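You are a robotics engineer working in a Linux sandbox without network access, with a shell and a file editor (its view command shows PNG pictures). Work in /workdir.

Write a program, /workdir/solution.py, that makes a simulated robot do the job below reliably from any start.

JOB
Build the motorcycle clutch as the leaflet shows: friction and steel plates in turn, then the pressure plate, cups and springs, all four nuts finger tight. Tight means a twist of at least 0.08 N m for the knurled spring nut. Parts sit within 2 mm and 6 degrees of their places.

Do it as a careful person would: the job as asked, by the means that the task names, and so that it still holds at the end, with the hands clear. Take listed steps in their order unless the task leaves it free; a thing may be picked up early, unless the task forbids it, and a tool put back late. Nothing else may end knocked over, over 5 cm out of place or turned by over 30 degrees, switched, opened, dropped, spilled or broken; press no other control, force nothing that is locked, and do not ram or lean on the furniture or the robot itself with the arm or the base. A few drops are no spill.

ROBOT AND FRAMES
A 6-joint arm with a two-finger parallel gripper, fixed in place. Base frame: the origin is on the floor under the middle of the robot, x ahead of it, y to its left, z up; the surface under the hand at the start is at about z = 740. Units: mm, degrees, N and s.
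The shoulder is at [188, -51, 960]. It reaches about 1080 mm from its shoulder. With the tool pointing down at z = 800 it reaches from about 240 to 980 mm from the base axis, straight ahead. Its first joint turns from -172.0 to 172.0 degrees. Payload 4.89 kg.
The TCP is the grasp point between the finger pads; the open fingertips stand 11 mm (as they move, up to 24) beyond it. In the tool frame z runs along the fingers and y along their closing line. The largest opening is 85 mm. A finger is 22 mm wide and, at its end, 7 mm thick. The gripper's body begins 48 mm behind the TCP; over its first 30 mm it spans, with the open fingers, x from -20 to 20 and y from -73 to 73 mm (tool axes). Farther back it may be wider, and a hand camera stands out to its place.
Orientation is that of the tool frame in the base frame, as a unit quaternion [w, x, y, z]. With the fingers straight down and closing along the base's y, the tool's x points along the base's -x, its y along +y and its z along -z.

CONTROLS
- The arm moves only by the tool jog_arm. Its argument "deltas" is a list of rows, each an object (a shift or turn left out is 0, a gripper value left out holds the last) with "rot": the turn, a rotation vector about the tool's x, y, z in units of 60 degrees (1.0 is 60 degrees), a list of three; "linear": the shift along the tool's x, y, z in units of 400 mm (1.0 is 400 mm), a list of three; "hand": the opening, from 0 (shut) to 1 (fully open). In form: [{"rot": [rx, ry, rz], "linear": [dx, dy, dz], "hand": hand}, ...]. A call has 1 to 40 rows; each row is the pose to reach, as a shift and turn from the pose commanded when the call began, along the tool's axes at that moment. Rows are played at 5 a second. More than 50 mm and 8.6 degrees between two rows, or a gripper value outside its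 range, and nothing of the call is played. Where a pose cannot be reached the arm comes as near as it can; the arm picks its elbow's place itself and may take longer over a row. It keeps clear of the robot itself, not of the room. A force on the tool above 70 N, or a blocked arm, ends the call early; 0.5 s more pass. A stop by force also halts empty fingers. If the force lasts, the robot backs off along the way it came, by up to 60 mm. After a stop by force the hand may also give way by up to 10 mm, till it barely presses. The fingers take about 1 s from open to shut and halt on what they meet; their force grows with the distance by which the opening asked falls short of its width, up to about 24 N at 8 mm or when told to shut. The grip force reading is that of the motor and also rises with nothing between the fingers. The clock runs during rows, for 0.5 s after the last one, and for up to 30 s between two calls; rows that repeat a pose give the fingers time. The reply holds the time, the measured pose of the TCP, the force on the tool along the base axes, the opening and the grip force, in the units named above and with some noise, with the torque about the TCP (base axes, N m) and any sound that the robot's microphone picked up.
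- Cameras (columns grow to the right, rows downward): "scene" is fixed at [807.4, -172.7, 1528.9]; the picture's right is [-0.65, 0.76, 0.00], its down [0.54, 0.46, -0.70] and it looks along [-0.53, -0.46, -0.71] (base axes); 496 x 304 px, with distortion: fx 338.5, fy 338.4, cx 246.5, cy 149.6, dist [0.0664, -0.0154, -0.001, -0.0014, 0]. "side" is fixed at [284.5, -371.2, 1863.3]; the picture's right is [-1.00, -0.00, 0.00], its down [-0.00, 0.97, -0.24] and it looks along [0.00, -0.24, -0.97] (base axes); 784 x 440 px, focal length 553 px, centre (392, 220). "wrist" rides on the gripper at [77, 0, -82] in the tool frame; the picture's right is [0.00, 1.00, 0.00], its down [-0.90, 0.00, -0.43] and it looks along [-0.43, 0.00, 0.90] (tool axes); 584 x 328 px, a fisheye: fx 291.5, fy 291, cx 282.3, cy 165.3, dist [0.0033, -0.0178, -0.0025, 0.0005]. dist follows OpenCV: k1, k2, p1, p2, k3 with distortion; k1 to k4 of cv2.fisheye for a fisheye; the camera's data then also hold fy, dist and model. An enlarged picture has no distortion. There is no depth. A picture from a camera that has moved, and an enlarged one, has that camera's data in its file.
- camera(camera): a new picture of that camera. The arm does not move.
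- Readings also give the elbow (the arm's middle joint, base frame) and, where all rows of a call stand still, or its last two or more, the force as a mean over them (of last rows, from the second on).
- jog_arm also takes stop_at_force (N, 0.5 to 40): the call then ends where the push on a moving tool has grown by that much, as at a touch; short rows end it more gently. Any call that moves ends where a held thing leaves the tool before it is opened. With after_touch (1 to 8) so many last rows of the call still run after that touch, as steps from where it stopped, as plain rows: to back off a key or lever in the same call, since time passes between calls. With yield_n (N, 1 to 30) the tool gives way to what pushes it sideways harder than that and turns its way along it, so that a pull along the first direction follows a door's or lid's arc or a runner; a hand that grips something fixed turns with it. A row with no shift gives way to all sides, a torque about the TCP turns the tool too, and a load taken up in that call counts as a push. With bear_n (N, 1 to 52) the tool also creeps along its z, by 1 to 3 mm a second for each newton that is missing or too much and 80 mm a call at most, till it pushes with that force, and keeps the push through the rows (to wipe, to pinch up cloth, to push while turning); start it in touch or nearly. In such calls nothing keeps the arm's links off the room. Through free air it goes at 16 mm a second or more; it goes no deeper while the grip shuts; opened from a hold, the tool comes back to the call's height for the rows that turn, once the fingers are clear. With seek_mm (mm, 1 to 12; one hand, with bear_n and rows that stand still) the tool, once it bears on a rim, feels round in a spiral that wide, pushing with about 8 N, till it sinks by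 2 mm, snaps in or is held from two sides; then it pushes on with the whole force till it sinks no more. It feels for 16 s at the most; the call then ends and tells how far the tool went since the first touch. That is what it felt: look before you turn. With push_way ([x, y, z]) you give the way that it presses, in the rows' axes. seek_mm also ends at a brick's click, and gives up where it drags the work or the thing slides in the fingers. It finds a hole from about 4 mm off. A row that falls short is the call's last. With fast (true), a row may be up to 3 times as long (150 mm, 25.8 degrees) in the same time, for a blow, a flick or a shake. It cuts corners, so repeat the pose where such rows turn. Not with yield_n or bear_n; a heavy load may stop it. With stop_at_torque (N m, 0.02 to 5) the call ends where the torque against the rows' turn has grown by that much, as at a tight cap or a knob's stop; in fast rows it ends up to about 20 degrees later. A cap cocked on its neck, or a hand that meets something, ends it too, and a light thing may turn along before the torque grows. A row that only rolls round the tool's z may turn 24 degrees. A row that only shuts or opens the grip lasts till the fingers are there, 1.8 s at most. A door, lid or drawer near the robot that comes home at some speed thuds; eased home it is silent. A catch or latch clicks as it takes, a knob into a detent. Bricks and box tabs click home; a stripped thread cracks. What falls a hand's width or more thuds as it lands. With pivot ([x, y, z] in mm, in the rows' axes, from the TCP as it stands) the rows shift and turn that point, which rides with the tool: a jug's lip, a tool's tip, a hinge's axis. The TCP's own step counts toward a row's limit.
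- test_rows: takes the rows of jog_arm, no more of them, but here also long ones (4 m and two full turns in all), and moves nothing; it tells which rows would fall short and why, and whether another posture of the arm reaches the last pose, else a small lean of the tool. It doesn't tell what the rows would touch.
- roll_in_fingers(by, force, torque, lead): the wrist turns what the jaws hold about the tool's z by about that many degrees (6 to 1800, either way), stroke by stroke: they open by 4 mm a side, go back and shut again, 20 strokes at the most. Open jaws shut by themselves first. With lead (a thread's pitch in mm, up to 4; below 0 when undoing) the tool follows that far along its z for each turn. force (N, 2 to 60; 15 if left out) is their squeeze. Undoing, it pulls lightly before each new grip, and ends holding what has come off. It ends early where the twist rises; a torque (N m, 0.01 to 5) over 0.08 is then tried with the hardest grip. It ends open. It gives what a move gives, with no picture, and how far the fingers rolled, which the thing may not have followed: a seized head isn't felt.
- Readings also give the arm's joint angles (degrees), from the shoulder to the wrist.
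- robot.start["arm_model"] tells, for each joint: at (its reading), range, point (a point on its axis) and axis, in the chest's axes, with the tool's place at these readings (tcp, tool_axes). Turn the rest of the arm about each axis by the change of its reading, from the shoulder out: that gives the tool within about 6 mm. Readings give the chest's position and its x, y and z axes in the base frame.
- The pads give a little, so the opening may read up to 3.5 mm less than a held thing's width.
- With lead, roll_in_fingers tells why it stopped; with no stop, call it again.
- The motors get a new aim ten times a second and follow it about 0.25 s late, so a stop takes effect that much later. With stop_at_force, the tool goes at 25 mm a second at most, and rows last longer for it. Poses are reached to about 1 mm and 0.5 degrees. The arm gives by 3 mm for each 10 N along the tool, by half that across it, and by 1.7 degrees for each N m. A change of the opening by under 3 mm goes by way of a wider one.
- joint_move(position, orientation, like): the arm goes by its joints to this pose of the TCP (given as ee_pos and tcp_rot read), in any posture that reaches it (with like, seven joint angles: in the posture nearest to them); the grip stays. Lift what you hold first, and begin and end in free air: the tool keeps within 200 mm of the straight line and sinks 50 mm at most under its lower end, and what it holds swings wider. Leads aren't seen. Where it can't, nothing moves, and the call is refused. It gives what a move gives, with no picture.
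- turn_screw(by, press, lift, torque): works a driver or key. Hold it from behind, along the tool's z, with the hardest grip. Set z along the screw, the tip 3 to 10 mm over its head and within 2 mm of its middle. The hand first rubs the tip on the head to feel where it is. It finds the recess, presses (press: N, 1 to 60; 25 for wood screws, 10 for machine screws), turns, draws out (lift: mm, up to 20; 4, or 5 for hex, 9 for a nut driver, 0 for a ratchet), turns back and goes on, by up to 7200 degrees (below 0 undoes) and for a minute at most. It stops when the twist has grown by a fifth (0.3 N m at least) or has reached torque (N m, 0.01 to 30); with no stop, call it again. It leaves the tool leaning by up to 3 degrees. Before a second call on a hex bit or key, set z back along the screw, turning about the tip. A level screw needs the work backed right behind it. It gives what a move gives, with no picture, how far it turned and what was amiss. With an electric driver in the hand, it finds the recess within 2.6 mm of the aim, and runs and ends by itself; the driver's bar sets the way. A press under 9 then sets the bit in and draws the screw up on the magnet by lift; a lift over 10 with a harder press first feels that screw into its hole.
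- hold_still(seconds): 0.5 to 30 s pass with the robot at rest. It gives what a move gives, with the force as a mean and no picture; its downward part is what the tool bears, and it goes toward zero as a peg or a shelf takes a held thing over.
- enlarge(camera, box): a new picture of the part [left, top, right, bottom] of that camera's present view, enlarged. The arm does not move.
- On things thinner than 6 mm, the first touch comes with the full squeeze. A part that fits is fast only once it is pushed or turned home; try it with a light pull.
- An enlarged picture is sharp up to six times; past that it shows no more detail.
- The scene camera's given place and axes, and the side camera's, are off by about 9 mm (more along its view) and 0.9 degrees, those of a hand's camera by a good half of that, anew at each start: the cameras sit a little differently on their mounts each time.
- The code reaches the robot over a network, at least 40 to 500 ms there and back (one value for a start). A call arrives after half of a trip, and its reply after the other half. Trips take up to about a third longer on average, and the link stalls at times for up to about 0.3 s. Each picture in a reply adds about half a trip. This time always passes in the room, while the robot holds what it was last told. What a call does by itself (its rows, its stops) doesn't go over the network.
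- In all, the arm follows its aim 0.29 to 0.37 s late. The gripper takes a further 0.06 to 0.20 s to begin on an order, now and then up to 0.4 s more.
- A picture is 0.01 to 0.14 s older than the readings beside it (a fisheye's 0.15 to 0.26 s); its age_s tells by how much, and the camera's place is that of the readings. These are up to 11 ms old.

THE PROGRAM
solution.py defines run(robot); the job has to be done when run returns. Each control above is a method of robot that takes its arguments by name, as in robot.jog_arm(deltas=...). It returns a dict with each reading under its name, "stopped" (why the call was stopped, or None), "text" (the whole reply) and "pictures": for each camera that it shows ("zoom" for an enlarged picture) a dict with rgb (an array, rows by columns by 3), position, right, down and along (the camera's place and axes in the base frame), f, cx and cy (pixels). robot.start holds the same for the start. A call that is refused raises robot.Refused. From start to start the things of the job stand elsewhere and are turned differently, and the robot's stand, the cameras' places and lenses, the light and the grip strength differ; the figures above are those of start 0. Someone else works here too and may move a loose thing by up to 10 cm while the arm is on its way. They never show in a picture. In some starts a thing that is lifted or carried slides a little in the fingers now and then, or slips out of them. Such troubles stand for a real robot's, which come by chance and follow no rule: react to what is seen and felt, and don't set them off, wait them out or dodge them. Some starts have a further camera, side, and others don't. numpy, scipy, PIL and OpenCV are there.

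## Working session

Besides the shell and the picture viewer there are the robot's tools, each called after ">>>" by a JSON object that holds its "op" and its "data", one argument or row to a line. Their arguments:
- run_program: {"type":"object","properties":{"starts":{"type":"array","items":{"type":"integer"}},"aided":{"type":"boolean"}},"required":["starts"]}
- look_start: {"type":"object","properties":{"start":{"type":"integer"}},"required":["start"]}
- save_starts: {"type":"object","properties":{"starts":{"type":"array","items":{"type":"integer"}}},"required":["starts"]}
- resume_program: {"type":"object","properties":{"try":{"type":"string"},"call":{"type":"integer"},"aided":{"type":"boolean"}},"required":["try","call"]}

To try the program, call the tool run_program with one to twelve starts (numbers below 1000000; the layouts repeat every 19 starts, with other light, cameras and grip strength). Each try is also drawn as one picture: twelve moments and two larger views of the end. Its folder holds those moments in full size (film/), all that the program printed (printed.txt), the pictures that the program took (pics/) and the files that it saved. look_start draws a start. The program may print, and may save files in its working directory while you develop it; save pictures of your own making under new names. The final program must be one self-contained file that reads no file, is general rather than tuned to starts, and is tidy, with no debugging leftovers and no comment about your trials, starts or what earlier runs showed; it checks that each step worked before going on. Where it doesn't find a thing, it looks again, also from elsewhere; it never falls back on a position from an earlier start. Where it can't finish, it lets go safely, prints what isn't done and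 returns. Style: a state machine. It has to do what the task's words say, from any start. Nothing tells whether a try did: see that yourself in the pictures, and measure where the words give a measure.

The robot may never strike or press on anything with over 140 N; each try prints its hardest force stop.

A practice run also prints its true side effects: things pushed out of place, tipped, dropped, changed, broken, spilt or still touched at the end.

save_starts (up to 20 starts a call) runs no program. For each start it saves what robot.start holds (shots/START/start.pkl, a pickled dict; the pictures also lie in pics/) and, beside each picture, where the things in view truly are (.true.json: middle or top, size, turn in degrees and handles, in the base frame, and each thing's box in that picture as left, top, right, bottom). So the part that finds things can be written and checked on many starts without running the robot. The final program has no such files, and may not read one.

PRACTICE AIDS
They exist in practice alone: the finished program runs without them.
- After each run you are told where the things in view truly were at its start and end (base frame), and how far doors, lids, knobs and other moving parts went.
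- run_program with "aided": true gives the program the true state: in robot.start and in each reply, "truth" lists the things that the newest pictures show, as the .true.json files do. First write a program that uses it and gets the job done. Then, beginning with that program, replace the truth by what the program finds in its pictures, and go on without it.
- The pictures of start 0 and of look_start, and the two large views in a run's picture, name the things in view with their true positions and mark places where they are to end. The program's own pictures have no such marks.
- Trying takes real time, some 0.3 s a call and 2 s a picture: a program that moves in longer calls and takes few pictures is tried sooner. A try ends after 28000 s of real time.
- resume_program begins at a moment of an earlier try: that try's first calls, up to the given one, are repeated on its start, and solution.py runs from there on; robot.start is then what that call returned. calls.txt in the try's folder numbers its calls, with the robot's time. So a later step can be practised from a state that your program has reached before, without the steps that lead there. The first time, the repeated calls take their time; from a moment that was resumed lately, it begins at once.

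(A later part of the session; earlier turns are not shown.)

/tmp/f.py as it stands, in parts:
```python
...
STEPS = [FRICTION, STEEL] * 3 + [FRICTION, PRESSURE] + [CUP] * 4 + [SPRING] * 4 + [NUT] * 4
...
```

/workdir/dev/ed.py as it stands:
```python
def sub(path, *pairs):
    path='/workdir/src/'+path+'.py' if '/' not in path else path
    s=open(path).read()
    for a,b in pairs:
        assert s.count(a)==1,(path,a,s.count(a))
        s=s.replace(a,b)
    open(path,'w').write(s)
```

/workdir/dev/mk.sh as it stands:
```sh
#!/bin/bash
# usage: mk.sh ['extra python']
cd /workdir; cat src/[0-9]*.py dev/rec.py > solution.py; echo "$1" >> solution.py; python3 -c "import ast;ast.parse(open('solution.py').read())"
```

```bash
cd /workdir/dev; cat > e10.py <<'E'
from ed import sub
sub('80_job',
("""        known = 1 + sum(other.kind is part.kind for other in bench.loose + bench.seated)
        self.count_before_drop = min(known, STEPS.count(part.kind))
""","""        self.count_before_drop = 1 + sum(other.kind is part.kind for other in bench.loose + bench.seated)
"""),
("""        attempt, index = divmod(self.searches, len(spots))
""","""        if self.searches and self.count_before_drop > STEPS.count(self.dropped):  # something was counted in error
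            self.count_before_drop = STEPS.count(self.dropped)
            return self.choose
        attempt, index = divmod(self.searches, len(spots))
"""))
E
python3 e10.py; grep -n "check\|inspect" ../runs/040_start76/log.txt | grep "c39[0-9]"; ./mk.sh "_RESUME=('040_start76',395,'check'); _STOP=lambda J,n: len(J.bench.seated)>=13"
```

```text
120:[c395 t708] check 
```

>>> {"op": "resume_program", "data": {
  "try": "040_start76",
  "call": 395
}}

```text
start 76: the program ran to its end; ended at 1070 s after 208 calls; force stops 0; side effects: none; picture: runs/041_start76/film.png
truly, at the start (base frame, mm): friction plate middle [395.0, -577.0, 755.0], turned -180.0 degrees; steel clutch plate middle [15.0, -577.0, 754.0], turned -177.0 degrees; friction plate middle [395.0, -747.0, 755.0], turned 176.0 degrees; steel clutch plate middle [15.0, -747.0, 754.0], turned 178.0 degrees; friction plate middle [587.0, -557.0, 753.0], turned -171.0 degrees; steel clutch plate middle [-156.0, -577.0, 754.0], turned -179.0 degrees; friction plate middle [565.0, -747.0, 755.0], turned 177.0 degrees; pressure plate middle [-200.0, -563.0, 766.0], turned 27.0 degrees; spring cup middle [294.0, -615.0, 750.0], turned -92.0 degrees; clutch spring middle [213.0, -861.0, 755.0], turned -89.0 degrees; spring cup middle [192.0, -635.0, 750.0], turned -115.0 degrees; clutch spring middle [157.0, -494.0, 755.0], turned -16.0 degrees; spring cup middle [162.0, -566.0, 750.0], turned -167.0 degrees; clutch spring middle [242.0, -633.0, 755.0], turned 75.0 degrees; spring cup middle [133.0, -621.0, 750.0], turned -135.0 degrees; clutch spring middle [178.0, -846.0, 755.0], turned -35.0 degrees
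truly, at the end (base frame, mm): friction plate middle [205.0, -740.0, 780.0], turned -180.0 degrees; steel clutch plate middle [205.0, -740.0, 784.0], turned -180.0 degrees; friction plate middle [206.0, -740.0, 774.0], turned 180.0 degrees; steel clutch plate middle [205.0, -740.0, 777.0], turned -180.0 degrees; friction plate middle [205.0, -740.0, 793.0], turned 135.0 degrees; steel clutch plate middle [205.0, -740.0, 790.0], turned 180.0 degrees; friction plate middle [205.0, -740.0, 787.0], turned -179.0 degrees; pressure plate middle [205.0, -741.0, 806.0], turned 90.0 degrees; spring cup middle [227.0, -719.0, 791.0], turned -103.0 degrees; clutch spring middle [213.0, -861.0, 755.0], turned -89.0 degrees; spring cup middle [183.0, -719.0, 791.0], turned -115.0 degrees; clutch spring middle [157.0, -494.0, 755.0], turned -16.0 degrees; spring cup middle [227.0, -763.0, 791.0], turned -116.0 degrees; clutch spring middle [183.0, -719.0, 798.0], turned 75.0 degrees; spring cup middle [183.0, -763.0, 791.0], turned 142.0 degrees; clutch spring middle [178.0, -846.0, 755.0], turned -35.0 degrees
c409 carry: the cup slipped out
c603 not done: spring, spring, spring, nut, nut, nut, nut
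c603 END t1070 seated 13 cpu 27 wall 588
```

```bash
cd /workdir; grep -v "release\|^{\|fit \|lowered\|strays" runs/041_start76/log.txt | cut -c1-100 | head -44 | paste -sd'|' | sed 's/ t[0-9]*\]/]/g; s/  */ /g'
```

```text
[c395] check | sits cup (-0.0 -0.2 0.5 y-0.0 t0.2) a0.80 c1.00|[c398] inspect #9 cup (-72.1 118.9 0.1 y-0.0 t0.1)|[c400] pick lean 0 sq 1 open 38.0 low 0|[c407] carry |carry: the cup slipped out|[c409] recover |[c409] search |[c411] search |[c411] examine cup [-97. 92. 10.]| stance cup (-87.1 90.9 10.7 y-4.3 t81.1) low 0.7| examined 0.63 0.63|[c418] pick lean 20 sq 0 open 38.0 low 0|[c423] carry |[c426] set_aside lean 45 to (-272.1 20.0 6.4 y10.0 t16.9)|[c430] inspect #9 cup (-272.1 20.0 6.4 y10.0 t16.9)|[c433] examine cup [-275. 20. 16.]| stance cup (-270.8 19.6 4.9 y-0.4 t1.0) low 4.7| examined 0.75 0.67|[c439] pick lean 0 sq 1 open 38.0 low 0|[c446] carry |[c449] insert |[c461] check | sits cup (-0.3 -0.3 0.9 y0.0 t0.2) a0.82 c0.97|[c464] inspect #10 cup (89.2 125.3 -0.0 y-0.0 t0.1)|[c466] pick lean 0 sq 1 open 38.0 low 0|[c476] carry |[c479] insert |[c494] check | sits cup (0.3 -0.6 0.4 y-0.0 t0.1) a0.83 c0.97|[c497] inspect #11 cup (-42.9 174.5 0.1 y-0.0 t0.1)|[c499] pick lean 0 sq 1 open 38.0 low 0|[c505] carry |[c508] insert |[c560] check | sits cup (-0.5 -0.2 0.9 y0.0 t0.2) a0.81 c0.97|[c563] inspect #12 spring (37.1 107.0 0.1 y-0.0 t0.1)|[c565] pick lean 0 sq 1 open 27.6 low 0|[c574] carry |[c577] insert |[c585] check | sits spring (-0.2 -0.7 -0.8 y-0.0 t0.2) a0.66 c1.00| off [array([-0.1, -0.5]), array([-0.2, -1.1])]|[c588] centre 
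```

```bash
cd /workdir/dev; ./mk.sh ""
```

```text
(no output)
```

>>> {"op": "run_program", "data": {
  "starts": [80,81,82,197,198,199,200,205,206,207,208,209]
}}

```text
start 80: the program ran to its end; ended at 2140 s after 911 calls; force stops 0; side effects: none; picture: runs/042_start80/film.png
truly, at the start (base frame, mm): friction plate middle [395.0, -527.0, 755.0], turned 180.0 degrees; steel clutch plate middle [15.0, -527.0, 754.0], turned -177.0 degrees; friction plate middle [395.0, -697.0, 755.0], turned 176.0 degrees; steel clutch plate middle [15.0, -697.0, 754.0], turned 178.0 degrees; friction plate middle [555.0, -502.0, 754.0], turned -177.0 degrees; steel clutch plate middle [-155.0, -527.0, 754.0], turned -179.0 degrees; friction plate middle [565.0, -697.0, 755.0], turned 177.0 degrees; pressure plate middle [-207.0, -565.0, 766.0], turned -131.0 degrees; spring cup middle [131.0, -547.0, 750.0], turned -130.0 degrees; clutch spring middle [262.0, -789.0, 755.0], turned -87.0 degrees; spring cup middle [281.0, -523.0, 750.0], turned -148.0 degrees; clutch spring middle [98.0, -432.0, 755.0], turned -139.0 degrees; spring cup middle [170.0, -443.0, 750.0], turned 56.0 degrees; clutch spring middle [218.0, -465.0, 755.0], turned 149.0 degrees; spring cup middle [194.0, -567.0, 750.0], turned -113.0 degrees; clutch spring middle [119.0, -606.0, 755.0], turned 78.0 degrees
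truly, at the end (base frame, mm): friction plate middle [205.0, -690.0, 780.0], turned 180.0 degrees; steel clutch plate middle [205.0, -690.0, 784.0], turned 180.0 degrees; friction plate middle [205.0, -690.0, 774.0], turned -180.0 degrees; steel clutch plate middle [205.0, -690.0, 777.0], turned 180.0 degrees; friction plate middle [205.0, -690.0, 793.0], turned 180.0 degrees; steel clutch plate middle [205.0, -689.0, 790.0], turned -180.0 degrees; friction plate middle [205.0, -690.0, 787.0], turned 180.0 degrees; pressure plate middle [205.0, -689.0, 806.0], turned -90.0 degrees; spring cup middle [183.0, -668.0, 791.0], turned -125.0 degrees; clutch spring middle [227.0, -711.0, 798.0], turned -87.0 degrees; spring cup middle [227.0, -711.0, 791.0], turned -146.0 degrees; clutch spring middle [183.0, -668.0, 798.0], turned -154.0 degrees; spring cup middle [183.0, -711.0, 791.0], turned 7.0 degrees; clutch spring middle [227.0, -667.0, 798.0], turned 164.0 degrees; spring cup middle [227.0, -668.0, 791.0], turned -114.0 degrees; clutch spring middle [182.0, -711.0, 798.0], turned 93.0 degrees
c402 pick: the fingers hold 0.1 mm, not a cup
c911 the clutch is built
c911 END t2140 seated 20 cpu 197 wall 2582

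start 81: the program ran to its end; ended at 1916 s after 631 calls; force stops 0; side effects: none; picture: runs/042_start81/film.png
truly, at the start (base frame, mm): friction plate middle [545.0, -577.0, 755.0], turned 180.0 degrees; steel clutch plate middle [165.0, -577.0, 754.0], turned -177.0 degrees; friction plate middle [545.0, -747.0, 755.0], turned 176.0 degrees; steel clutch plate middle [165.0, -748.0, 754.0], turned 179.0 degrees; friction plate middle [741.0, -571.0, 755.0], turned -176.0 degrees; steel clutch plate middle [4.0, -573.0, 754.0], turned -179.0 degrees; friction plate middle [715.0, -747.0, 755.0], turned 177.0 degrees; pressure plate middle [94.0, -722.0, 766.0], turned -90.0 degrees; spring cup middle [386.0, -630.0, 750.0], turned -120.0 degrees; clutch spring middle [428.0, -622.0, 755.0], turned -4.0 degrees; spring cup middle [383.0, -565.0, 750.0], turned -41.0 degrees; clutch spring middle [298.0, -593.0, 755.0], turned 179.0 degrees; spring cup middle [377.0, -842.0, 750.0], turned 147.0 degrees; clutch spring middle [106.0, -477.0, 755.0], turned -50.0 degrees; spring cup middle [440.0, -480.0, 750.0], turned 91.0 degrees; clutch spring middle [285.0, -522.0, 755.0], turned 110.0 degrees
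truly, at the end (base frame, mm): friction plate middle [355.0, -741.0, 780.0], turned 180.0 degrees; steel clutch plate middle [355.0, -740.0, 777.0], turned -180.0 degrees; friction plate middle [355.0, -740.0, 774.0], turned -180.0 degrees; steel clutch plate middle [355.0, -740.0, 784.0], turned -180.0 degrees; friction plate middle [354.0, -740.0, 793.0], turned -180.0 degrees; steel clutch plate middle [355.0, -740.0, 790.0], turned 180.0 degrees; friction plate middle [355.0, -739.0, 787.0], turned 180.0 degrees; pressure plate middle [355.0, -740.0, 806.0], turned -90.0 degrees; spring cup middle [377.0, -718.0, 791.0], turned -121.0 degrees; clutch spring middle [333.0, -718.0, 798.0], turned -19.0 degrees; spring cup middle [333.0, -762.0, 791.0], turned -50.0 degrees; clutch spring middle [377.0, -762.0, 798.0], turned -164.0 degrees; spring cup middle [377.0, -761.0, 791.0], turned 138.0 degrees; clutch spring middle [333.0, -762.0, 798.0], turned -19.0 degrees; spring cup middle [333.0, -719.0, 791.0], turned 83.0 degrees; clutch spring middle [377.0, -718.0, 798.0], turned 157.0 degrees
c389 pick: the cup is not where it was
c631 the clutch is built
c631 END t1915 seated 20 cpu 184 wall 2283

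start 82: the simulator could not run this start; take another

start 197: the simulator could not run this start; take another

start 198: the simulator could not run this start; take another

start 199: the program ran to its end; ended at 2074 s after 686 calls; force stops 0; side effects: none; picture: runs/042_start199/film.png
truly, at the start (base frame, mm): friction plate middle [545.0, -577.0, 755.0], turned -180.0 degrees; steel clutch plate middle [166.0, -578.0, 754.0], turned -178.0 degrees; friction plate middle [545.0, -747.0, 755.0], turned 176.0 degrees; steel clutch plate middle [165.0, -747.0, 754.0], turned 178.0 degrees; friction plate middle [732.0, -548.0, 753.0], turned -176.0 degrees; steel clutch plate middle [-5.0, -577.0, 754.0], turned -179.0 degrees; friction plate middle [715.0, -747.0, 755.0], turned 177.0 degrees; pressure plate middle [149.0, -599.0, 766.0], turned 96.0 degrees; spring cup middle [422.0, -628.0, 750.0], turned -175.0 degrees; clutch spring middle [281.0, -656.0, 755.0], turned -110.0 degrees; spring cup middle [351.0, -620.0, 750.0], turned -79.0 degrees; clutch spring middle [454.0, -864.0, 755.0], turned 124.0 degrees; spring cup middle [567.0, -478.0, 750.0], turned -73.0 degrees; clutch spring middle [65.0, -480.0, 755.0], turned -156.0 degrees; spring cup middle [383.0, -569.0, 750.0], turned -84.0 degrees; clutch spring middle [278.0, -616.0, 755.0], turned 21.0 degrees
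truly, at the end (base frame, mm): friction plate middle [355.0, -741.0, 780.0], turned -180.0 degrees; steel clutch plate middle [355.0, -740.0, 790.0], turned 180.0 degrees; friction plate middle [355.0, -740.0, 774.0], turned -180.0 degrees; friction plate middle [355.0, -740.0, 793.0], turned 134.0 degrees; steel clutch plate middle [355.0, -740.0, 784.0], turned -179.0 degrees; friction plate middle [355.0, -740.0, 787.0], turned 180.0 degrees; pressure plate middle [354.0, -741.0, 806.0], turned 180.0 degrees; spring cup middle [333.0, -762.0, 791.0], turned 174.0 degrees; clutch spring middle [333.0, -718.0, 798.0], turned -108.0 degrees; spring cup middle [376.0, -718.0, 791.0], turned -97.0 degrees; clutch spring middle [376.0, -718.0, 798.0], turned -14.0 degrees; spring cup middle [377.0, -762.0, 791.0], turned -116.0 degrees; clutch spring middle [332.0, -762.0, 798.0], turned -110.0 degrees; spring cup middle [333.0, -718.0, 791.0], turned -68.0 degrees; clutch spring middle [377.0, -763.0, 798.0], turned 39.0 degrees; knurled spring nut middle [377.0, -762.0, 820.0], turned -20.0 degrees
c477 carry: stopped in row 11: the held thing left the tool; the commanded pose is now the measured one
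c526 insert: the spring does not go down to its place
c686 the clutch is built
c686 END t2073 seated 20 cpu 192 wall 2406

start 200: the simulator could not run this start; take another

start 205: the simulator could not run this start; take another

start 206: the simulator could not run this start; take another

start 207: the program ran to its end; ended at 2259 s after 856 calls; force stops 0; side effects: none; picture: runs/042_start207/film.png
truly, at the start (base frame, mm): friction plate middle [345.0, -577.0, 755.0], turned 180.0 degrees; steel clutch plate middle [-36.0, -578.0, 754.0], turned -177.0 degrees; friction plate middle [345.0, -747.0, 755.0], turned 176.0 degrees; steel clutch plate middle [-35.0, -747.0, 754.0], turned 178.0 degrees; friction plate middle [533.0, -585.0, 755.0], turned -179.0 degrees; steel clutch plate middle [-205.0, -577.0, 754.0], turned -179.0 degrees; friction plate middle [515.0, -747.0, 755.0], turned 177.0 degrees; pressure plate middle [-61.0, -615.0, 766.0], turned 14.0 degrees; spring cup middle [61.0, -780.0, 750.0], turned 2.0 degrees; clutch spring middle [245.0, -753.0, 755.0], turned 7.0 degrees; spring cup middle [199.0, -626.0, 750.0], turned -107.0 degrees; clutch spring middle [225.0, -846.0, 755.0], turned -138.0 degrees; spring cup middle [84.0, -616.0, 750.0], turned 6.0 degrees; clutch spring middle [66.0, -572.0, 755.0], turned 149.0 degrees; spring cup middle [84.0, -515.0, 750.0], turned -120.0 degrees; clutch spring middle [69.0, -828.0, 755.0], turned 141.0 degrees
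truly, at the end (base frame, mm): friction plate middle [155.0, -740.0, 780.0], turned -179.0 degrees; steel clutch plate middle [155.0, -740.0, 784.0], turned -180.0 degrees; friction plate middle [155.0, -740.0, 774.0], turned 180.0 degrees; steel clutch plate middle [155.0, -740.0, 777.0], turned 179.0 degrees; friction plate middle [155.0, -740.0, 793.0], turned 180.0 degrees; steel clutch plate middle [155.0, -740.0, 790.0], turned -180.0 degrees; friction plate middle [155.0, -741.0, 787.0], turned 180.0 degrees; pressure plate middle [155.0, -740.0, 806.0], turned 90.0 degrees; spring cup middle [177.0, -762.0, 791.0], turned -23.0 degrees; clutch spring middle [176.0, -762.0, 798.0], turned 6.0 degrees; spring cup middle [176.0, -718.0, 791.0], turned -108.0 degrees; clutch spring middle [133.0, -718.0, 798.0], turned -138.0 degrees; spring cup middle [133.0, -761.0, 791.0], turned 8.0 degrees; clutch spring middle [177.0, -719.0, 798.0], turned -72.0 degrees; spring cup middle [133.0, -718.0, 791.0], turned -127.0 degrees; clutch spring middle [133.0, -762.0, 798.0], turned 159.0 degrees
c196 carry: the friction plate slipped out
c502 carry: stopped in row 8: the held thing left the tool; the commanded pose is now the measured one
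c856 the clutch is built
c856 END t2258 seated 20 cpu 279 wall 2593

start 208: the program ran to its end; ended at 2057 s after 711 calls; force stops 0; side effects: none; picture: runs/042_start208/film.png
truly, at the start (base frame, mm): friction plate middle [495.0, -527.0, 755.0], turned -180.0 degrees; steel clutch plate middle [118.0, -527.0, 754.0], turned -175.0 degrees; friction plate middle [495.0, -697.0, 755.0], turned 176.0 degrees; steel clutch plate middle [115.0, -697.0, 754.0], turned 178.0 degrees; friction plate middle [684.0, -506.0, 753.0], turned 179.0 degrees; steel clutch plate middle [-59.0, -525.0, 754.0], turned 178.0 degrees; friction plate middle [665.0, -697.0, 755.0], turned 177.0 degrees; pressure plate middle [65.0, -522.0, 766.0], turned 97.0 degrees; spring cup middle [238.0, -422.0, 750.0], turned -104.0 degrees; clutch spring middle [398.0, -480.0, 755.0], turned 26.0 degrees; spring cup middle [346.0, -794.0, 750.0], turned -16.0 degrees; clutch spring middle [269.0, -528.0, 755.0], turned 63.0 degrees; spring cup middle [296.0, -591.0, 750.0], turned 122.0 degrees; clutch spring middle [264.0, -490.0, 755.0], turned 10.0 degrees; spring cup middle [245.0, -576.0, 750.0], turned -84.0 degrees; clutch spring middle [361.0, -489.0, 755.0], turned 145.0 degrees
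truly, at the end (base frame, mm): friction plate middle [305.0, -691.0, 780.0], turned 180.0 degrees; steel clutch plate middle [305.0, -690.0, 784.0], turned 180.0 degrees; friction plate middle [305.0, -690.0, 774.0], turned 180.0 degrees; steel clutch plate middle [305.0, -689.0, 777.0], turned -180.0 degrees; friction plate middle [305.0, -690.0, 793.0], turned 135.0 degrees; steel clutch plate middle [305.0, -690.0, 790.0], turned 179.0 degrees; friction plate middle [305.0, -690.0, 787.0], turned 180.0 degrees; pressure plate middle [305.0, -690.0, 806.0], turned -180.0 degrees; spring cup middle [327.0, -668.0, 791.0], turned -107.0 degrees; clutch spring middle [284.0, -668.0, 798.0], turned 26.0 degrees; spring cup middle [283.0, -712.0, 791.0], turned -49.0 degrees; clutch spring middle [327.0, -668.0, 798.0], turned 64.0 degrees; spring cup middle [283.0, -669.0, 791.0], turned 142.0 degrees; clutch spring middle [283.0, -712.0, 798.0], turned -4.0 degrees; spring cup middle [327.0, -712.0, 791.0], turned -76.0 degrees; clutch spring middle [327.0, -712.0, 798.0], turned -173.0 degrees
c398 pick: the fingers hold 0.0 mm, not a cup
c711 the clutch is built
c711 END t2056 seated 20 cpu 183 wall 2397

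start 209: the program ran to its end; ended at 2161 s after 748 calls; force stops 0; side effects: none; picture: runs/042_start209/film.png
truly, at the start (base frame, mm): friction plate middle [395.0, -577.0, 755.0], turned -180.0 degrees; steel clutch plate middle [15.0, -577.0, 754.0], turned -177.0 degrees; friction plate middle [395.0, -747.0, 755.0], turned 176.0 degrees; steel clutch plate middle [15.0, -747.0, 754.0], turned 178.0 degrees; friction plate middle [587.0, -557.0, 753.0], turned -171.0 degrees; steel clutch plate middle [-156.0, -577.0, 754.0], turned -179.0 degrees; friction plate middle [565.0, -747.0, 755.0], turned 177.0 degrees; pressure plate middle [-200.0, -563.0, 766.0], turned 27.0 degrees; spring cup middle [294.0, -615.0, 750.0], turned -92.0 degrees; clutch spring middle [213.0, -861.0, 755.0], turned -89.0 degrees; spring cup middle [192.0, -635.0, 750.0], turned -115.0 degrees; clutch spring middle [157.0, -494.0, 755.0], turned -16.0 degrees; spring cup middle [162.0, -566.0, 750.0], turned -167.0 degrees; clutch spring middle [242.0, -633.0, 755.0], turned 75.0 degrees; spring cup middle [133.0, -621.0, 750.0], turned -135.0 degrees; clutch spring middle [178.0, -846.0, 755.0], turned -35.0 degrees
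truly, at the end (base frame, mm): friction plate middle [205.0, -739.0, 780.0], turned 180.0 degrees; steel clutch plate middle [205.0, -740.0, 784.0], turned -180.0 degrees; friction plate middle [205.0, -740.0, 774.0], turned -180.0 degrees; steel clutch plate middle [205.0, -739.0, 777.0], turned 180.0 degrees; friction plate middle [205.0, -740.0, 793.0], turned 135.0 degrees; steel clutch plate middle [205.0, -741.0, 790.0], turned 180.0 degrees; friction plate middle [205.0, -740.0, 787.0], turned -180.0 degrees; pressure plate middle [206.0, -741.0, 806.0], turned -180.0 degrees; spring cup middle [227.0, -762.0, 791.0], turned -68.0 degrees; clutch spring middle [184.0, -761.0, 798.0], turned -88.0 degrees; spring cup middle [227.0, -718.0, 791.0], turned -114.0 degrees; clutch spring middle [227.0, -718.0, 798.0], turned -16.0 degrees; spring cup middle [183.0, -718.0, 791.0], turned -140.0 degrees; clutch spring middle [183.0, -718.0, 798.0], turned 74.0 degrees; spring cup middle [183.0, -762.0, 791.0], turned -143.0 degrees; clutch spring middle [227.0, -762.0, 798.0], turned -38.0 degrees
c72 carry: the steel plate slipped out
c748 the clutch is built
c748 END t2160 seated 20 cpu 181 wall 2499
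```

```bash
cd /workdir; ls -d runs/042*; for s in 82 197 198 200 205 206; do echo == $s; ls runs/042_start$s 2>&1 | paste -sd' '; tail -n 2 runs/042_start$s/trace.txt 2>/dev/null | cut -c1-200; done; df -h /workdir /tmp | cat; du -sh runs; free -g | head -2
```

```text
runs/042_start197
runs/042_start198
runs/042_start199
runs/042_start200
runs/042_start205
runs/042_start206
runs/042_start207
runs/042_start208
runs/042_start209
runs/042_start80
runs/042_start81
runs/042_start82
== 82
lens.ok log.txt pics printed.txt solution.py states.pkl trace.txt views.pkl
263 inspect jog_arm time_s=436.3 ee_pos=[363.7, -540.1, 889.4] contact_force=[0.3, -0.9, -0.4] ft_torque=[0.0, 0.0, 0.01] grip_width=85.2
264 inspect enlarge 
== 197
lens.ok log.txt pics printed.txt solution.py states.pkl trace.txt views.pkl
302 check jog_arm time_s=478.7 ee_pos=[733.4, -305.9, 875.0] contact_force=[-0.6, -0.6, 0.1] ft_torque=[-0.01, 0.02, 0.02] grip_width=85.2
303 check enlarge 
== 198
lens.ok log.txt pics printed.txt solution.py states.pkl trace.txt views.pkl
269 check jog_arm time_s=507.6 ee_pos=[279.4, -778.8, 875.4] contact_force=[-0.9, 0.6, -0.3] ft_torque=[0.0, 0.02, 0.0] grip_width=85.1
270 check enlarge 
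== 200
lens.ok log.txt pics printed.txt solution.py states.pkl trace.txt views.pkl
268 inspect jog_arm time_s=484.4 ee_pos=[683.5, -516.9, 901.5] contact_force=[-0.9, 0.8, 0.2] ft_torque=[0.02, 0.01, 0.0] grip_width=85.3
269 inspect enlarge 
== 205
lens.ok log.txt pics printed.txt solution.py states.pkl trace.txt views.pkl
263 carry jog_arm time_s=468.5 ee_pos=[204.5, -796.0, 862.1] contact_force=[0.1, 0.7, -1.2] ft_torque=[-0.08, -0.01, -0.02] grip_width=16.1
264 insert enlarge 
== 206
lens.ok log.txt pics printed.txt solution.py states.pkl trace.txt views.pkl
244 check jog_arm time_s=457.1 ee_pos=[631.8, 390.5, 893.3] contact_force=[-0.2, -1.5, 0.0] ft_torque=[0.0, -0.02, -0.01] grip_width=84.7
245 check enlarge 
Filesystem      Size  Used Avail Use% Mounted on
/dev/vda        252G   19G   63G  23% /
/dev/vda        252G   19G   63G  23% /
17G	runs
               total        used        free      shared  buff/cache   available
Mem:               3           0           3           0           0           3
```

```bash
cd /workdir; grep -v "release\|^{\|fit \|strays" runs/042_start199/log.txt | awk '/c477/{p=1} /inspect #16/{exit} p' | cut -c1-100 | paste -sd'|' | sed 's/ t[0-9]*\]/]/g; s/  */ /g' | cut -c1-2200
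```

```text
[c477] recover |[c477] search | sits spring (-0.4 0.3 -1.2 y0.0 t0.1) a0.35 c0.00| sits spring (1.2 0.3 -0.9 y-0.0 t0.3) a0.44 c0.00|[c479] search |[c479] examine spring [97. 43. 10.]| stance spring (108.8 50.9 4.7 y-99.9 t84.0) low -3.1| examined 0.80 0.37|[c485] pick lean 45 sq 0 open 27.6 low 0|[c489] carry |[c492] set_aside lean 45 to (275.1 180.0 33.3 y-64.1 t179.8)| lowered True [0.01 0.66 1.77] [-0.9 -0.4 1. ]|[c495] inspect #14 spring (275.1 180.0 33.3 y-64.1 t179.8)|[c498] examine spring [275. 180. 18.]| stance spring (274.0 180.7 2.5 y-3.4 t0.9) low 2.6| examined 0.55 0.72|[c504] pick lean 0 sq 1 open 27.6 low 0|[c509] carry |[c512] insert | lowered False [ 0.17 0.09 12.71] [ 0.9 1.5 -0.8]|insert: the spring does not go down to its place|[c526] recover |[c526] carry |[c529] insert | lowered True [0.22 1.13 0.49] [ 0.4 0.2 -0.6]|[c544] check | sits spring (0.5 -0.4 -3.6 y0.0 t0.1) a0.65 c0.88| off [array([-0.8, -1.2]), array([-0.8, -1.4])]|[c547] centre | centre [-0.79 -1.39] 40.0|[c557] check | sits spring (-0.2 0.0 -1.7 y0.0 t0.0) a0.73 c0.88| off [array([-0.7, -0.3]), array([-0.8, 0. ])]|[c560] inspect #15 spring (-289.1 259.9 0.0 y0.0 t0.1)|[c562] pick lean 0 sq 1 open 27.6 low 0|[c568] carry |[c571] insert | lowered True [-0.07 -0.8 0.49] [-0.2 -0.5 -0.7]|[c582] check | sits spring (-0.5 0.1 0.8 y-0.0 t0.1) a0.74 c1.00| off [array([-0.5, -0. ]), array([-0.6, -0.1])]
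```

>>> {"op": "run_program", "data": {
  "starts": [215,216,217,219,224,225,229,232]
}}

```text
start 215: the program ran to its end; ended at 1839 s after 695 calls; force stops 0; side effects: none; picture: runs/043_start215/film.png
truly, at the start (base frame, mm): friction plate middle [345.0, -527.0, 755.0], turned 180.0 degrees; steel clutch plate middle [-35.0, -527.0, 754.0], turned -177.0 degrees; friction plate middle [345.0, -697.0, 755.0], turned 176.0 degrees; steel clutch plate middle [-35.0, -697.0, 754.0], turned 178.0 degrees; friction plate middle [507.0, -529.0, 755.0], turned -177.0 degrees; steel clutch plate middle [-205.0, -526.0, 754.0], turned 180.0 degrees; friction plate middle [515.0, -697.0, 755.0], turned 177.0 degrees; pressure plate middle [-213.0, -629.0, 765.0], turned -2.0 degrees; spring cup middle [190.0, -796.0, 750.0], turned -90.0 degrees; clutch spring middle [146.0, -837.0, 755.0], turned 11.0 degrees; spring cup middle [232.0, -537.0, 750.0], turned -67.0 degrees; clutch spring middle [159.0, -433.0, 755.0], turned -20.0 degrees; spring cup middle [182.0, -552.0, 750.0], turned -16.0 degrees; clutch spring middle [146.0, -786.0, 755.0], turned -25.0 degrees; spring cup middle [210.0, -602.0, 750.0], turned -127.0 degrees; clutch spring middle [3.0, -792.0, 755.0], turned 26.0 degrees
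truly, at the end (base frame, mm): friction plate middle [155.0, -690.0, 780.0], turned 180.0 degrees; steel clutch plate middle [155.0, -691.0, 784.0], turned 180.0 degrees; friction plate middle [155.0, -690.0, 774.0], turned 180.0 degrees; steel clutch plate middle [155.0, -690.0, 777.0], turned -180.0 degrees; friction plate middle [155.0, -690.0, 793.0], turned 180.0 degrees; steel clutch plate middle [155.0, -690.0, 790.0], turned -180.0 degrees; friction plate middle [154.0, -690.0, 787.0], turned -180.0 degrees; pressure plate middle [154.0, -690.0, 806.0], turned -90.0 degrees; spring cup middle [177.0, -712.0, 791.0], turned -90.0 degrees; clutch spring middle [132.0, -711.0, 798.0], turned -20.0 degrees; spring cup middle [133.0, -668.0, 791.0], turned -114.0 degrees; clutch spring middle [133.0, -668.0, 798.0], turned -4.0 degrees; spring cup middle [133.0, -711.0, 791.0], turned -35.0 degrees; clutch spring middle [176.0, -712.0, 798.0], turned -11.0 degrees; spring cup middle [177.0, -668.0, 791.0], turned -142.0 degrees; clutch spring middle [176.0, -668.0, 798.0], turned 25.0 degrees
c695 the clutch is built
c695 END t1838 seated 20 cpu 108 wall 1465 rss 334

start 216: the program ran to its end; ended at 1926 s after 796 calls; force stops 0; side effects: none; picture: runs/043_start216/film.png
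truly, at the start (base frame, mm): friction plate middle [793.0, -22.0, 755.0], turned -135.0 degrees; steel clutch plate middle [525.0, -291.0, 754.0], turned -132.0 degrees; friction plate middle [914.0, -142.0, 755.0], turned -139.0 degrees; steel clutch plate middle [645.0, -411.0, 754.0], turned -137.0 degrees; friction plate middle [907.0, 119.0, 755.0], turned -132.0 degrees; steel clutch plate middle [426.0, -410.0, 754.0], turned -129.0 degrees; friction plate middle [1034.0, -22.0, 755.0], turned -138.0 degrees; pressure plate middle [600.0, -491.0, 766.0], turned -26.0 degrees; spring cup middle [832.0, -345.0, 750.0], turned 27.0 degrees; clutch spring middle [728.0, -358.0, 755.0], turned -34.0 degrees; spring cup middle [691.0, -176.0, 750.0], turned -63.0 degrees; clutch spring middle [571.0, -205.0, 755.0], turned -115.0 degrees; spring cup middle [646.0, -247.0, 750.0], turned -171.0 degrees; clutch spring middle [341.0, -335.0, 755.0], turned 174.0 degrees; spring cup middle [683.0, -302.0, 750.0], turned 133.0 degrees; clutch spring middle [703.0, -101.0, 755.0], turned -24.0 degrees
truly, at the end (base frame, mm): friction plate middle [774.0, -272.0, 780.0], turned -135.0 degrees; steel clutch plate middle [774.0, -272.0, 777.0], turned -135.0 degrees; friction plate middle [774.0, -271.0, 774.0], turned -135.0 degrees; steel clutch plate middle [774.0, -271.0, 784.0], turned -135.0 degrees; friction plate middle [774.0, -272.0, 793.0], turned -135.0 degrees; steel clutch plate middle [774.0, -272.0, 790.0], turned -45.0 degrees; friction plate middle [774.0, -272.0, 787.0], turned -135.0 degrees; pressure plate middle [774.0, -272.0, 806.0], turned -45.0 degrees; spring cup middle [774.0, -303.0, 791.0], turned 13.0 degrees; clutch spring middle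 [774.0, -303.0, 798.0], turned -21.0 degrees; spring cup middle [775.0, -241.0, 791.0], turned -59.0 degrees; clutch spring middle [743.0, -272.0, 798.0], turned -69.0 degrees; spring cup middle [805.0, -272.0, 791.0], turned -158.0 degrees; clutch spring middle [805.0, -272.0, 798.0], turned -142.0 degrees; spring cup middle [743.0, -272.0, 791.0], turned 113.0 degrees; clutch spring middle [774.0, -241.0, 798.0], turned -37.0 degrees
c796 the clutch is built
c796 END t1926 seated 20 cpu 121 wall 1503 rss 417

start 217: the program ran to its end; ended at 1773 s after 744 calls; force stops 0; side effects: none; picture: runs/043_start217/film.png
truly, at the start (base frame, mm): friction plate middle [495.0, -577.0, 755.0], turned 180.0 degrees; steel clutch plate middle [115.0, -577.0, 754.0], turned -177.0 degrees; friction plate middle [495.0, -747.0, 755.0], turned 176.0 degrees; steel clutch plate middle [115.0, -747.0, 754.0], turned 178.0 degrees; friction plate middle [686.0, -549.0, 753.0], turned -171.0 degrees; steel clutch plate middle [-55.0, -577.0, 754.0], turned -179.0 degrees; friction plate middle [665.0, -747.0, 755.0], turned 177.0 degrees; pressure plate middle [76.0, -655.0, 766.0], turned 146.0 degrees; spring cup middle [370.0, -649.0, 750.0], turned 149.0 degrees; clutch spring middle [215.0, -822.0, 755.0], turned 110.0 degrees; spring cup middle [293.0, -607.0, 750.0], turned -172.0 degrees; clutch spring middle [209.0, -517.0, 755.0], turned 106.0 degrees; spring cup middle [262.0, -840.0, 750.0], turned -100.0 degrees; clutch spring middle [480.0, -480.0, 755.0], turned -7.0 degrees; spring cup middle [226.0, -587.0, 750.0], turned 36.0 degrees; clutch spring middle [255.0, -652.0, 755.0], turned -5.0 degrees
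truly, at the end (base frame, mm): friction plate middle [305.0, -740.0, 780.0], turned 180.0 degrees; steel clutch plate middle [305.0, -740.0, 784.0], turned 179.0 degrees; friction plate middle [305.0, -740.0, 774.0], turned 180.0 degrees; steel clutch plate middle [305.0, -740.0, 777.0], turned 180.0 degrees; friction plate middle [305.0, -741.0, 793.0], turned 135.0 degrees; steel clutch plate middle [305.0, -740.0, 790.0], turned 180.0 degrees; friction plate middle [305.0, -740.0, 787.0], turned -180.0 degrees; pressure plate middle [305.0, -740.0, 806.0], turned -180.0 degrees; spring cup middle [327.0, -718.0, 791.0], turned 156.0 degrees; clutch spring middle [283.0, -762.0, 798.0], turned 109.0 degrees; spring cup middle [283.0, -719.0, 791.0], turned -157.0 degrees; clutch spring middle [327.0, -718.0, 798.0], turned 118.0 degrees; spring cup middle [284.0, -762.0, 791.0], turned -114.0 degrees; clutch spring middle [327.0, -762.0, 798.0], turned 25.0 degrees; spring cup middle [327.0, -762.0, 791.0], turned 34.0 degrees; clutch spring middle [283.0, -719.0, 798.0], turned -6.0 degrees
c744 the clutch is built
c744 END t1773 seated 20 cpu 114 wall 1441 rss 409

start 219: the program ran to its end; ended at 2045 s after 749 calls; force stops 0; side effects: none; picture: runs/043_start219/film.png
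truly, at the start (base frame, mm): friction plate middle [495.0, -527.0, 755.0], turned -180.0 degrees; steel clutch plate middle [115.0, -527.0, 754.0], turned -177.0 degrees; friction plate middle [495.0, -697.0, 755.0], turned 176.0 degrees; steel clutch plate middle [115.0, -697.0, 754.0], turned 178.0 degrees; friction plate middle [665.0, -527.0, 755.0], turned -175.0 degrees; steel clutch plate middle [-54.0, -526.0, 754.0], turned -179.0 degrees; friction plate middle [665.0, -697.0, 755.0], turned 177.0 degrees; pressure plate middle [-112.0, -546.0, 766.0], turned 58.0 degrees; spring cup middle [276.0, -588.0, 750.0], turned -145.0 degrees; clutch spring middle [388.0, -643.0, 755.0], turned -110.0 degrees; spring cup middle [326.0, -561.0, 750.0], turned -95.0 degrees; clutch spring middle [314.0, -492.0, 755.0], turned -144.0 degrees; spring cup middle [224.0, -451.0, 750.0], turned -26.0 degrees; clutch spring middle [228.0, -582.0, 755.0], turned 154.0 degrees; spring cup middle [212.0, -649.0, 750.0], turned 25.0 degrees; clutch spring middle [388.0, -515.0, 755.0], turned 69.0 degrees
truly, at the end (base frame, mm): friction plate middle [305.0, -690.0, 780.0], turned 180.0 degrees; steel clutch plate middle [305.0, -690.0, 784.0], turned -180.0 degrees; friction plate middle [305.0, -690.0, 774.0], turned -180.0 degrees; steel clutch plate middle [305.0, -691.0, 777.0], turned -180.0 degrees; friction plate middle [305.0, -690.0, 793.0], turned 180.0 degrees; steel clutch plate middle [305.0, -690.0, 790.0], turned -180.0 degrees; friction plate middle [305.0, -691.0, 787.0], turned 180.0 degrees; pressure plate middle [306.0, -690.0, 806.0], turned 90.0 degrees; spring cup middle [284.0, -667.0, 791.0], turned -142.0 degrees; clutch spring middle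 [327.0, -667.0, 798.0], turned -112.0 degrees; spring cup middle [328.0, -712.0, 791.0], turned -97.0 degrees; clutch spring middle [328.0, -711.0, 798.0], turned -142.0 degrees; spring cup middle [327.0, -667.0, 791.0], turned 2.0 degrees; clutch spring middle [283.0, -668.0, 798.0], turned 138.0 degrees; spring cup middle [283.0, -712.0, 791.0], turned 52.0 degrees; clutch spring middle [284.0, -712.0, 798.0], turned 112.0 degrees
c749 the clutch is built
c749 END t2044 seated 20 cpu 109 wall 1640 rss 414

start 224: the program ran to its end; ended at 1972 s after 786 calls; force stops 0; side effects: none; picture: runs/043_start224/film.png
truly, at the start (base frame, mm): friction plate middle [395.0, -577.0, 755.0], turned 180.0 degrees; steel clutch plate middle [15.0, -577.0, 754.0], turned -177.0 degrees; friction plate middle [395.0, -747.0, 755.0], turned 176.0 degrees; steel clutch plate middle [15.0, -747.0, 754.0], turned 178.0 degrees; friction plate middle [581.0, -581.0, 755.0], turned -176.0 degrees; steel clutch plate middle [-156.0, -576.0, 754.0], turned -178.0 degrees; friction plate middle [565.0, -747.0, 755.0], turned 177.0 degrees; pressure plate middle [-149.0, -659.0, 766.0], turned -97.0 degrees; spring cup middle [144.0, -650.0, 750.0], turned 149.0 degrees; clutch spring middle [152.0, -841.0, 755.0], turned -118.0 degrees; spring cup middle [211.0, -638.0, 750.0], turned -87.0 degrees; clutch spring middle [280.0, -642.0, 755.0], turned 139.0 degrees; spring cup middle [282.0, -827.0, 750.0], turned -119.0 degrees; clutch spring middle [112.0, -743.0, 755.0], turned -55.0 degrees; spring cup middle [190.0, -502.0, 750.0], turned -166.0 degrees; clutch spring middle [211.0, -840.0, 755.0], turned 66.0 degrees
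truly, at the end (base frame, mm): friction plate middle [205.0, -740.0, 780.0], turned -180.0 degrees; steel clutch plate middle [205.0, -740.0, 784.0], turned 180.0 degrees; friction plate middle [205.0, -740.0, 774.0], turned 180.0 degrees; steel clutch plate middle [205.0, -740.0, 777.0], turned -180.0 degrees; friction plate middle [205.0, -740.0, 793.0], turned -180.0 degrees; steel clutch plate middle [205.0, -740.0, 790.0], turned -180.0 degrees; friction plate middle [205.0, -740.0, 787.0], turned 180.0 degrees; pressure plate middle [205.0, -740.0, 806.0], turned -90.0 degrees; spring cup middle [227.0, -762.0, 791.0], turned 170.0 degrees; clutch spring middle [183.0, -718.0, 798.0], turned -164.0 degrees; spring cup middle [183.0, -719.0, 791.0], turned -74.0 degrees; clutch spring middle [226.0, -719.0, 798.0], turned 153.0 degrees; spring cup middle [226.0, -718.0, 791.0], turned -72.0 degrees; clutch spring middle [183.0, -762.0, 798.0], turned -41.0 degrees; spring cup middle [183.0, -762.0, 791.0], turned -127.0 degrees; clutch spring middle [227.0, -762.0, 798.0], turned 83.0 degrees
c786 the clutch is built
c786 END t1972 seated 20 cpu 110 wall 1633 rss 407

start 225: the program ran to its end; ended at 1698 s after 724 calls; force stops 0; side effects: none; picture: runs/043_start225/film.png
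truly, at the start (base frame, mm): friction plate middle [477.0, 545.0, 755.0], turned -90.0 degrees; steel clutch plate middle [477.0, 165.0, 754.0], turned -87.0 degrees; friction plate middle [647.0, 545.0, 755.0], turned -94.0 degrees; steel clutch plate middle [647.0, 165.0, 754.0], turned -92.0 degrees; friction plate middle [477.0, 735.0, 755.0], turned -87.0 degrees; steel clutch plate middle [476.0, 11.0, 754.0], turned -88.0 degrees; friction plate middle [647.0, 715.0, 755.0], turned -93.0 degrees; pressure plate middle [725.0, 94.0, 760.0], turned 163.0 degrees; spring cup middle [435.0, 338.0, 750.0], turned 22.0 degrees; clutch spring middle [724.0, 409.0, 755.0], turned -63.0 degrees; spring cup middle [443.0, 416.0, 750.0], turned 88.0 degrees; clutch spring middle [757.0, 319.0, 755.0], turned -87.0 degrees; spring cup middle [547.0, 334.0, 750.0], turned -171.0 degrees; clutch spring middle [715.0, 447.0, 755.0], turned 7.0 degrees; spring cup middle [473.0, 285.0, 750.0], turned -87.0 degrees; clutch spring middle [544.0, 280.0, 755.0], turned -165.0 degrees
truly, at the end (base frame, mm): friction plate middle [640.0, 355.0, 780.0], turned -90.0 degrees; steel clutch plate middle [640.0, 355.0, 777.0], turned -90.0 degrees; friction plate middle [641.0, 356.0, 774.0], turned -90.0 degrees; steel clutch plate middle [639.0, 355.0, 784.0], turned -90.0 degrees; friction plate middle [640.0, 355.0, 793.0], turned -90.0 degrees; steel clutch plate middle [639.0, 355.0, 790.0], turned -90.0 degrees; friction plate middle [640.0, 355.0, 787.0], turned -90.0 degrees; pressure plate middle [640.0, 355.0, 806.0], turned -180.0 degrees; spring cup middle [618.0, 377.0, 791.0], turned -9.0 degrees; clutch spring middle [662.0, 376.0, 798.0], turned -60.0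 degrees; spring cup middle [661.0, 333.0, 791.0], turned 70.0 degrees; clutch spring middle [618.0, 377.0, 798.0], turned -87.0 degrees; spring cup middle [617.0, 333.0, 791.0], turned -173.0 degrees; clutch spring middle [661.0, 333.0, 798.0], turned -65.0 degrees; spring cup middle [662.0, 376.0, 791.0], turned -89.0 degrees; clutch spring middle [618.0, 332.0, 798.0], turned -152.0 degrees
c724 the clutch is built
c724 END t1698 seated 20 cpu 120 wall 1520 rss 391

start 229: the program ran to its end; ended at 1992 s after 723 calls; force stops 0; side effects: none; picture: runs/043_start229/film.png
truly, at the start (base frame, mm): friction plate middle [445.0, -427.0, 755.0], turned 180.0 degrees; steel clutch plate middle [65.0, -427.0, 754.0], turned -177.0 degrees; friction plate middle [445.0, -597.0, 755.0], turned 176.0 degrees; steel clutch plate middle [65.0, -597.0, 754.0], turned 178.0 degrees; friction plate middle [605.0, -416.0, 755.0], turned -177.0 degrees; steel clutch plate middle [-105.0, -427.0, 754.0], turned -179.0 degrees; friction plate middle [615.0, -597.0, 755.0], turned 177.0 degrees; pressure plate middle [52.0, -455.0, 766.0], turned -131.0 degrees; spring cup middle [286.0, -465.0, 750.0], turned -97.0 degrees; clutch spring middle [340.0, -575.0, 755.0], turned -47.0 degrees; spring cup middle [248.0, -410.0, 750.0], turned 139.0 degrees; clutch spring middle [242.0, -357.0, 755.0], turned 8.0 degrees; spring cup middle [189.0, -681.0, 750.0], turned 105.0 degrees; clutch spring middle [292.0, -346.0, 755.0], turned -9.0 degrees; spring cup middle [306.0, -696.0, 750.0], turned 101.0 degrees; clutch spring middle [169.0, -475.0, 755.0], turned 85.0 degrees
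truly, at the end (base frame, mm): friction plate middle [255.0, -590.0, 780.0], turned 180.0 degrees; steel clutch plate middle [255.0, -590.0, 784.0], turned 180.0 degrees; friction plate middle [255.0, -590.0, 774.0], turned 180.0 degrees; steel clutch plate middle [255.0, -590.0, 777.0], turned 179.0 degrees; friction plate middle [255.0, -590.0, 793.0], turned 90.0 degrees; steel clutch plate middle [255.0, -590.0, 790.0], turned -180.0 degrees; friction plate middle [255.0, -590.0, 787.0], turned 90.0 degrees; pressure plate middle [255.0, -590.0, 806.0], turned -90.0 degrees; spring cup middle [277.0, -568.0, 791.0], turned -97.0 degrees; clutch spring middle [277.0, -568.0, 798.0], turned -41.0 degrees; spring cup middle [234.0, -612.0, 791.0], turned 149.0 degrees; clutch spring middle [277.0, -612.0, 798.0], turned 8.0 degrees; spring cup middle [233.0, -568.0, 791.0], turned 37.0 degrees; clutch spring middle [234.0, -612.0, 798.0], turned 23.0 degrees; spring cup middle [277.0, -612.0, 791.0], turned 116.0 degrees; clutch spring middle [234.0, -568.0, 798.0], turned 69.0 degrees
c723 the clutch is built
c723 END t1992 seated 20 cpu 143 wall 1626 rss 353

start 232: the program ran to its end; ended at 1908 s after 758 calls; force stops 0; side effects: none; picture: runs/043_start232/film.png
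truly, at the start (base frame, mm): friction plate middle [395.0, -527.0, 755.0], turned 180.0 degrees; steel clutch plate middle [15.0, -527.0, 754.0], turned -177.0 degrees; friction plate middle [395.0, -697.0, 755.0], turned 176.0 degrees; steel clutch plate middle [15.0, -697.0, 754.0], turned 178.0 degrees; friction plate middle [555.0, -502.0, 754.0], turned -177.0 degrees; steel clutch plate middle [-155.0, -527.0, 754.0], turned -179.0 degrees; friction plate middle [565.0, -697.0, 755.0], turned 177.0 degrees; pressure plate middle [-207.0, -565.0, 766.0], turned -131.0 degrees; spring cup middle [131.0, -547.0, 750.0], turned -130.0 degrees; clutch spring middle [262.0, -790.0, 755.0], turned -87.0 degrees; spring cup middle [281.0, -523.0, 750.0], turned -148.0 degrees; clutch spring middle [98.0, -432.0, 755.0], turned -139.0 degrees; spring cup middle [170.0, -443.0, 750.0], turned 56.0 degrees; clutch spring middle [218.0, -465.0, 755.0], turned 149.0 degrees; spring cup middle [193.0, -567.0, 750.0], turned -113.0 degrees; clutch spring middle [118.0, -606.0, 755.0], turned 78.0 degrees
truly, at the end (base frame, mm): friction plate middle [205.0, -690.0, 780.0], turned 180.0 degrees; steel clutch plate middle [205.0, -691.0, 784.0], turned 180.0 degrees; friction plate middle [205.0, -691.0, 774.0], turned -180.0 degrees; steel clutch plate middle [205.0, -690.0, 777.0], turned 180.0 degrees; friction plate middle [205.0, -690.0, 793.0], turned -180.0 degrees; steel clutch plate middle [205.0, -690.0, 790.0], turned 180.0 degrees; friction plate middle [205.0, -690.0, 787.0], turned 180.0 degrees; pressure plate middle [205.0, -690.0, 806.0], turned -90.0 degrees; spring cup middle [182.0, -712.0, 791.0], turned -131.0 degrees; clutch spring middle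 [182.0, -712.0, 798.0], turned -41.0 degrees; spring cup middle [182.0, -669.0, 791.0], turned 167.0 degrees; clutch spring middle [226.0, -668.0, 798.0], turned -108.0 degrees; spring cup middle [227.0, -712.0, 791.0], turned 50.0 degrees; clutch spring middle [226.0, -712.0, 798.0], turned 152.0 degrees; spring cup middle [227.0, -668.0, 791.0], turned -105.0 degrees; clutch spring middle [183.0, -668.0, 798.0], turned 94.0 degrees
c758 the clutch is built
c758 END t1908 seated 20 cpu 121 wall 1499 rss 344
```

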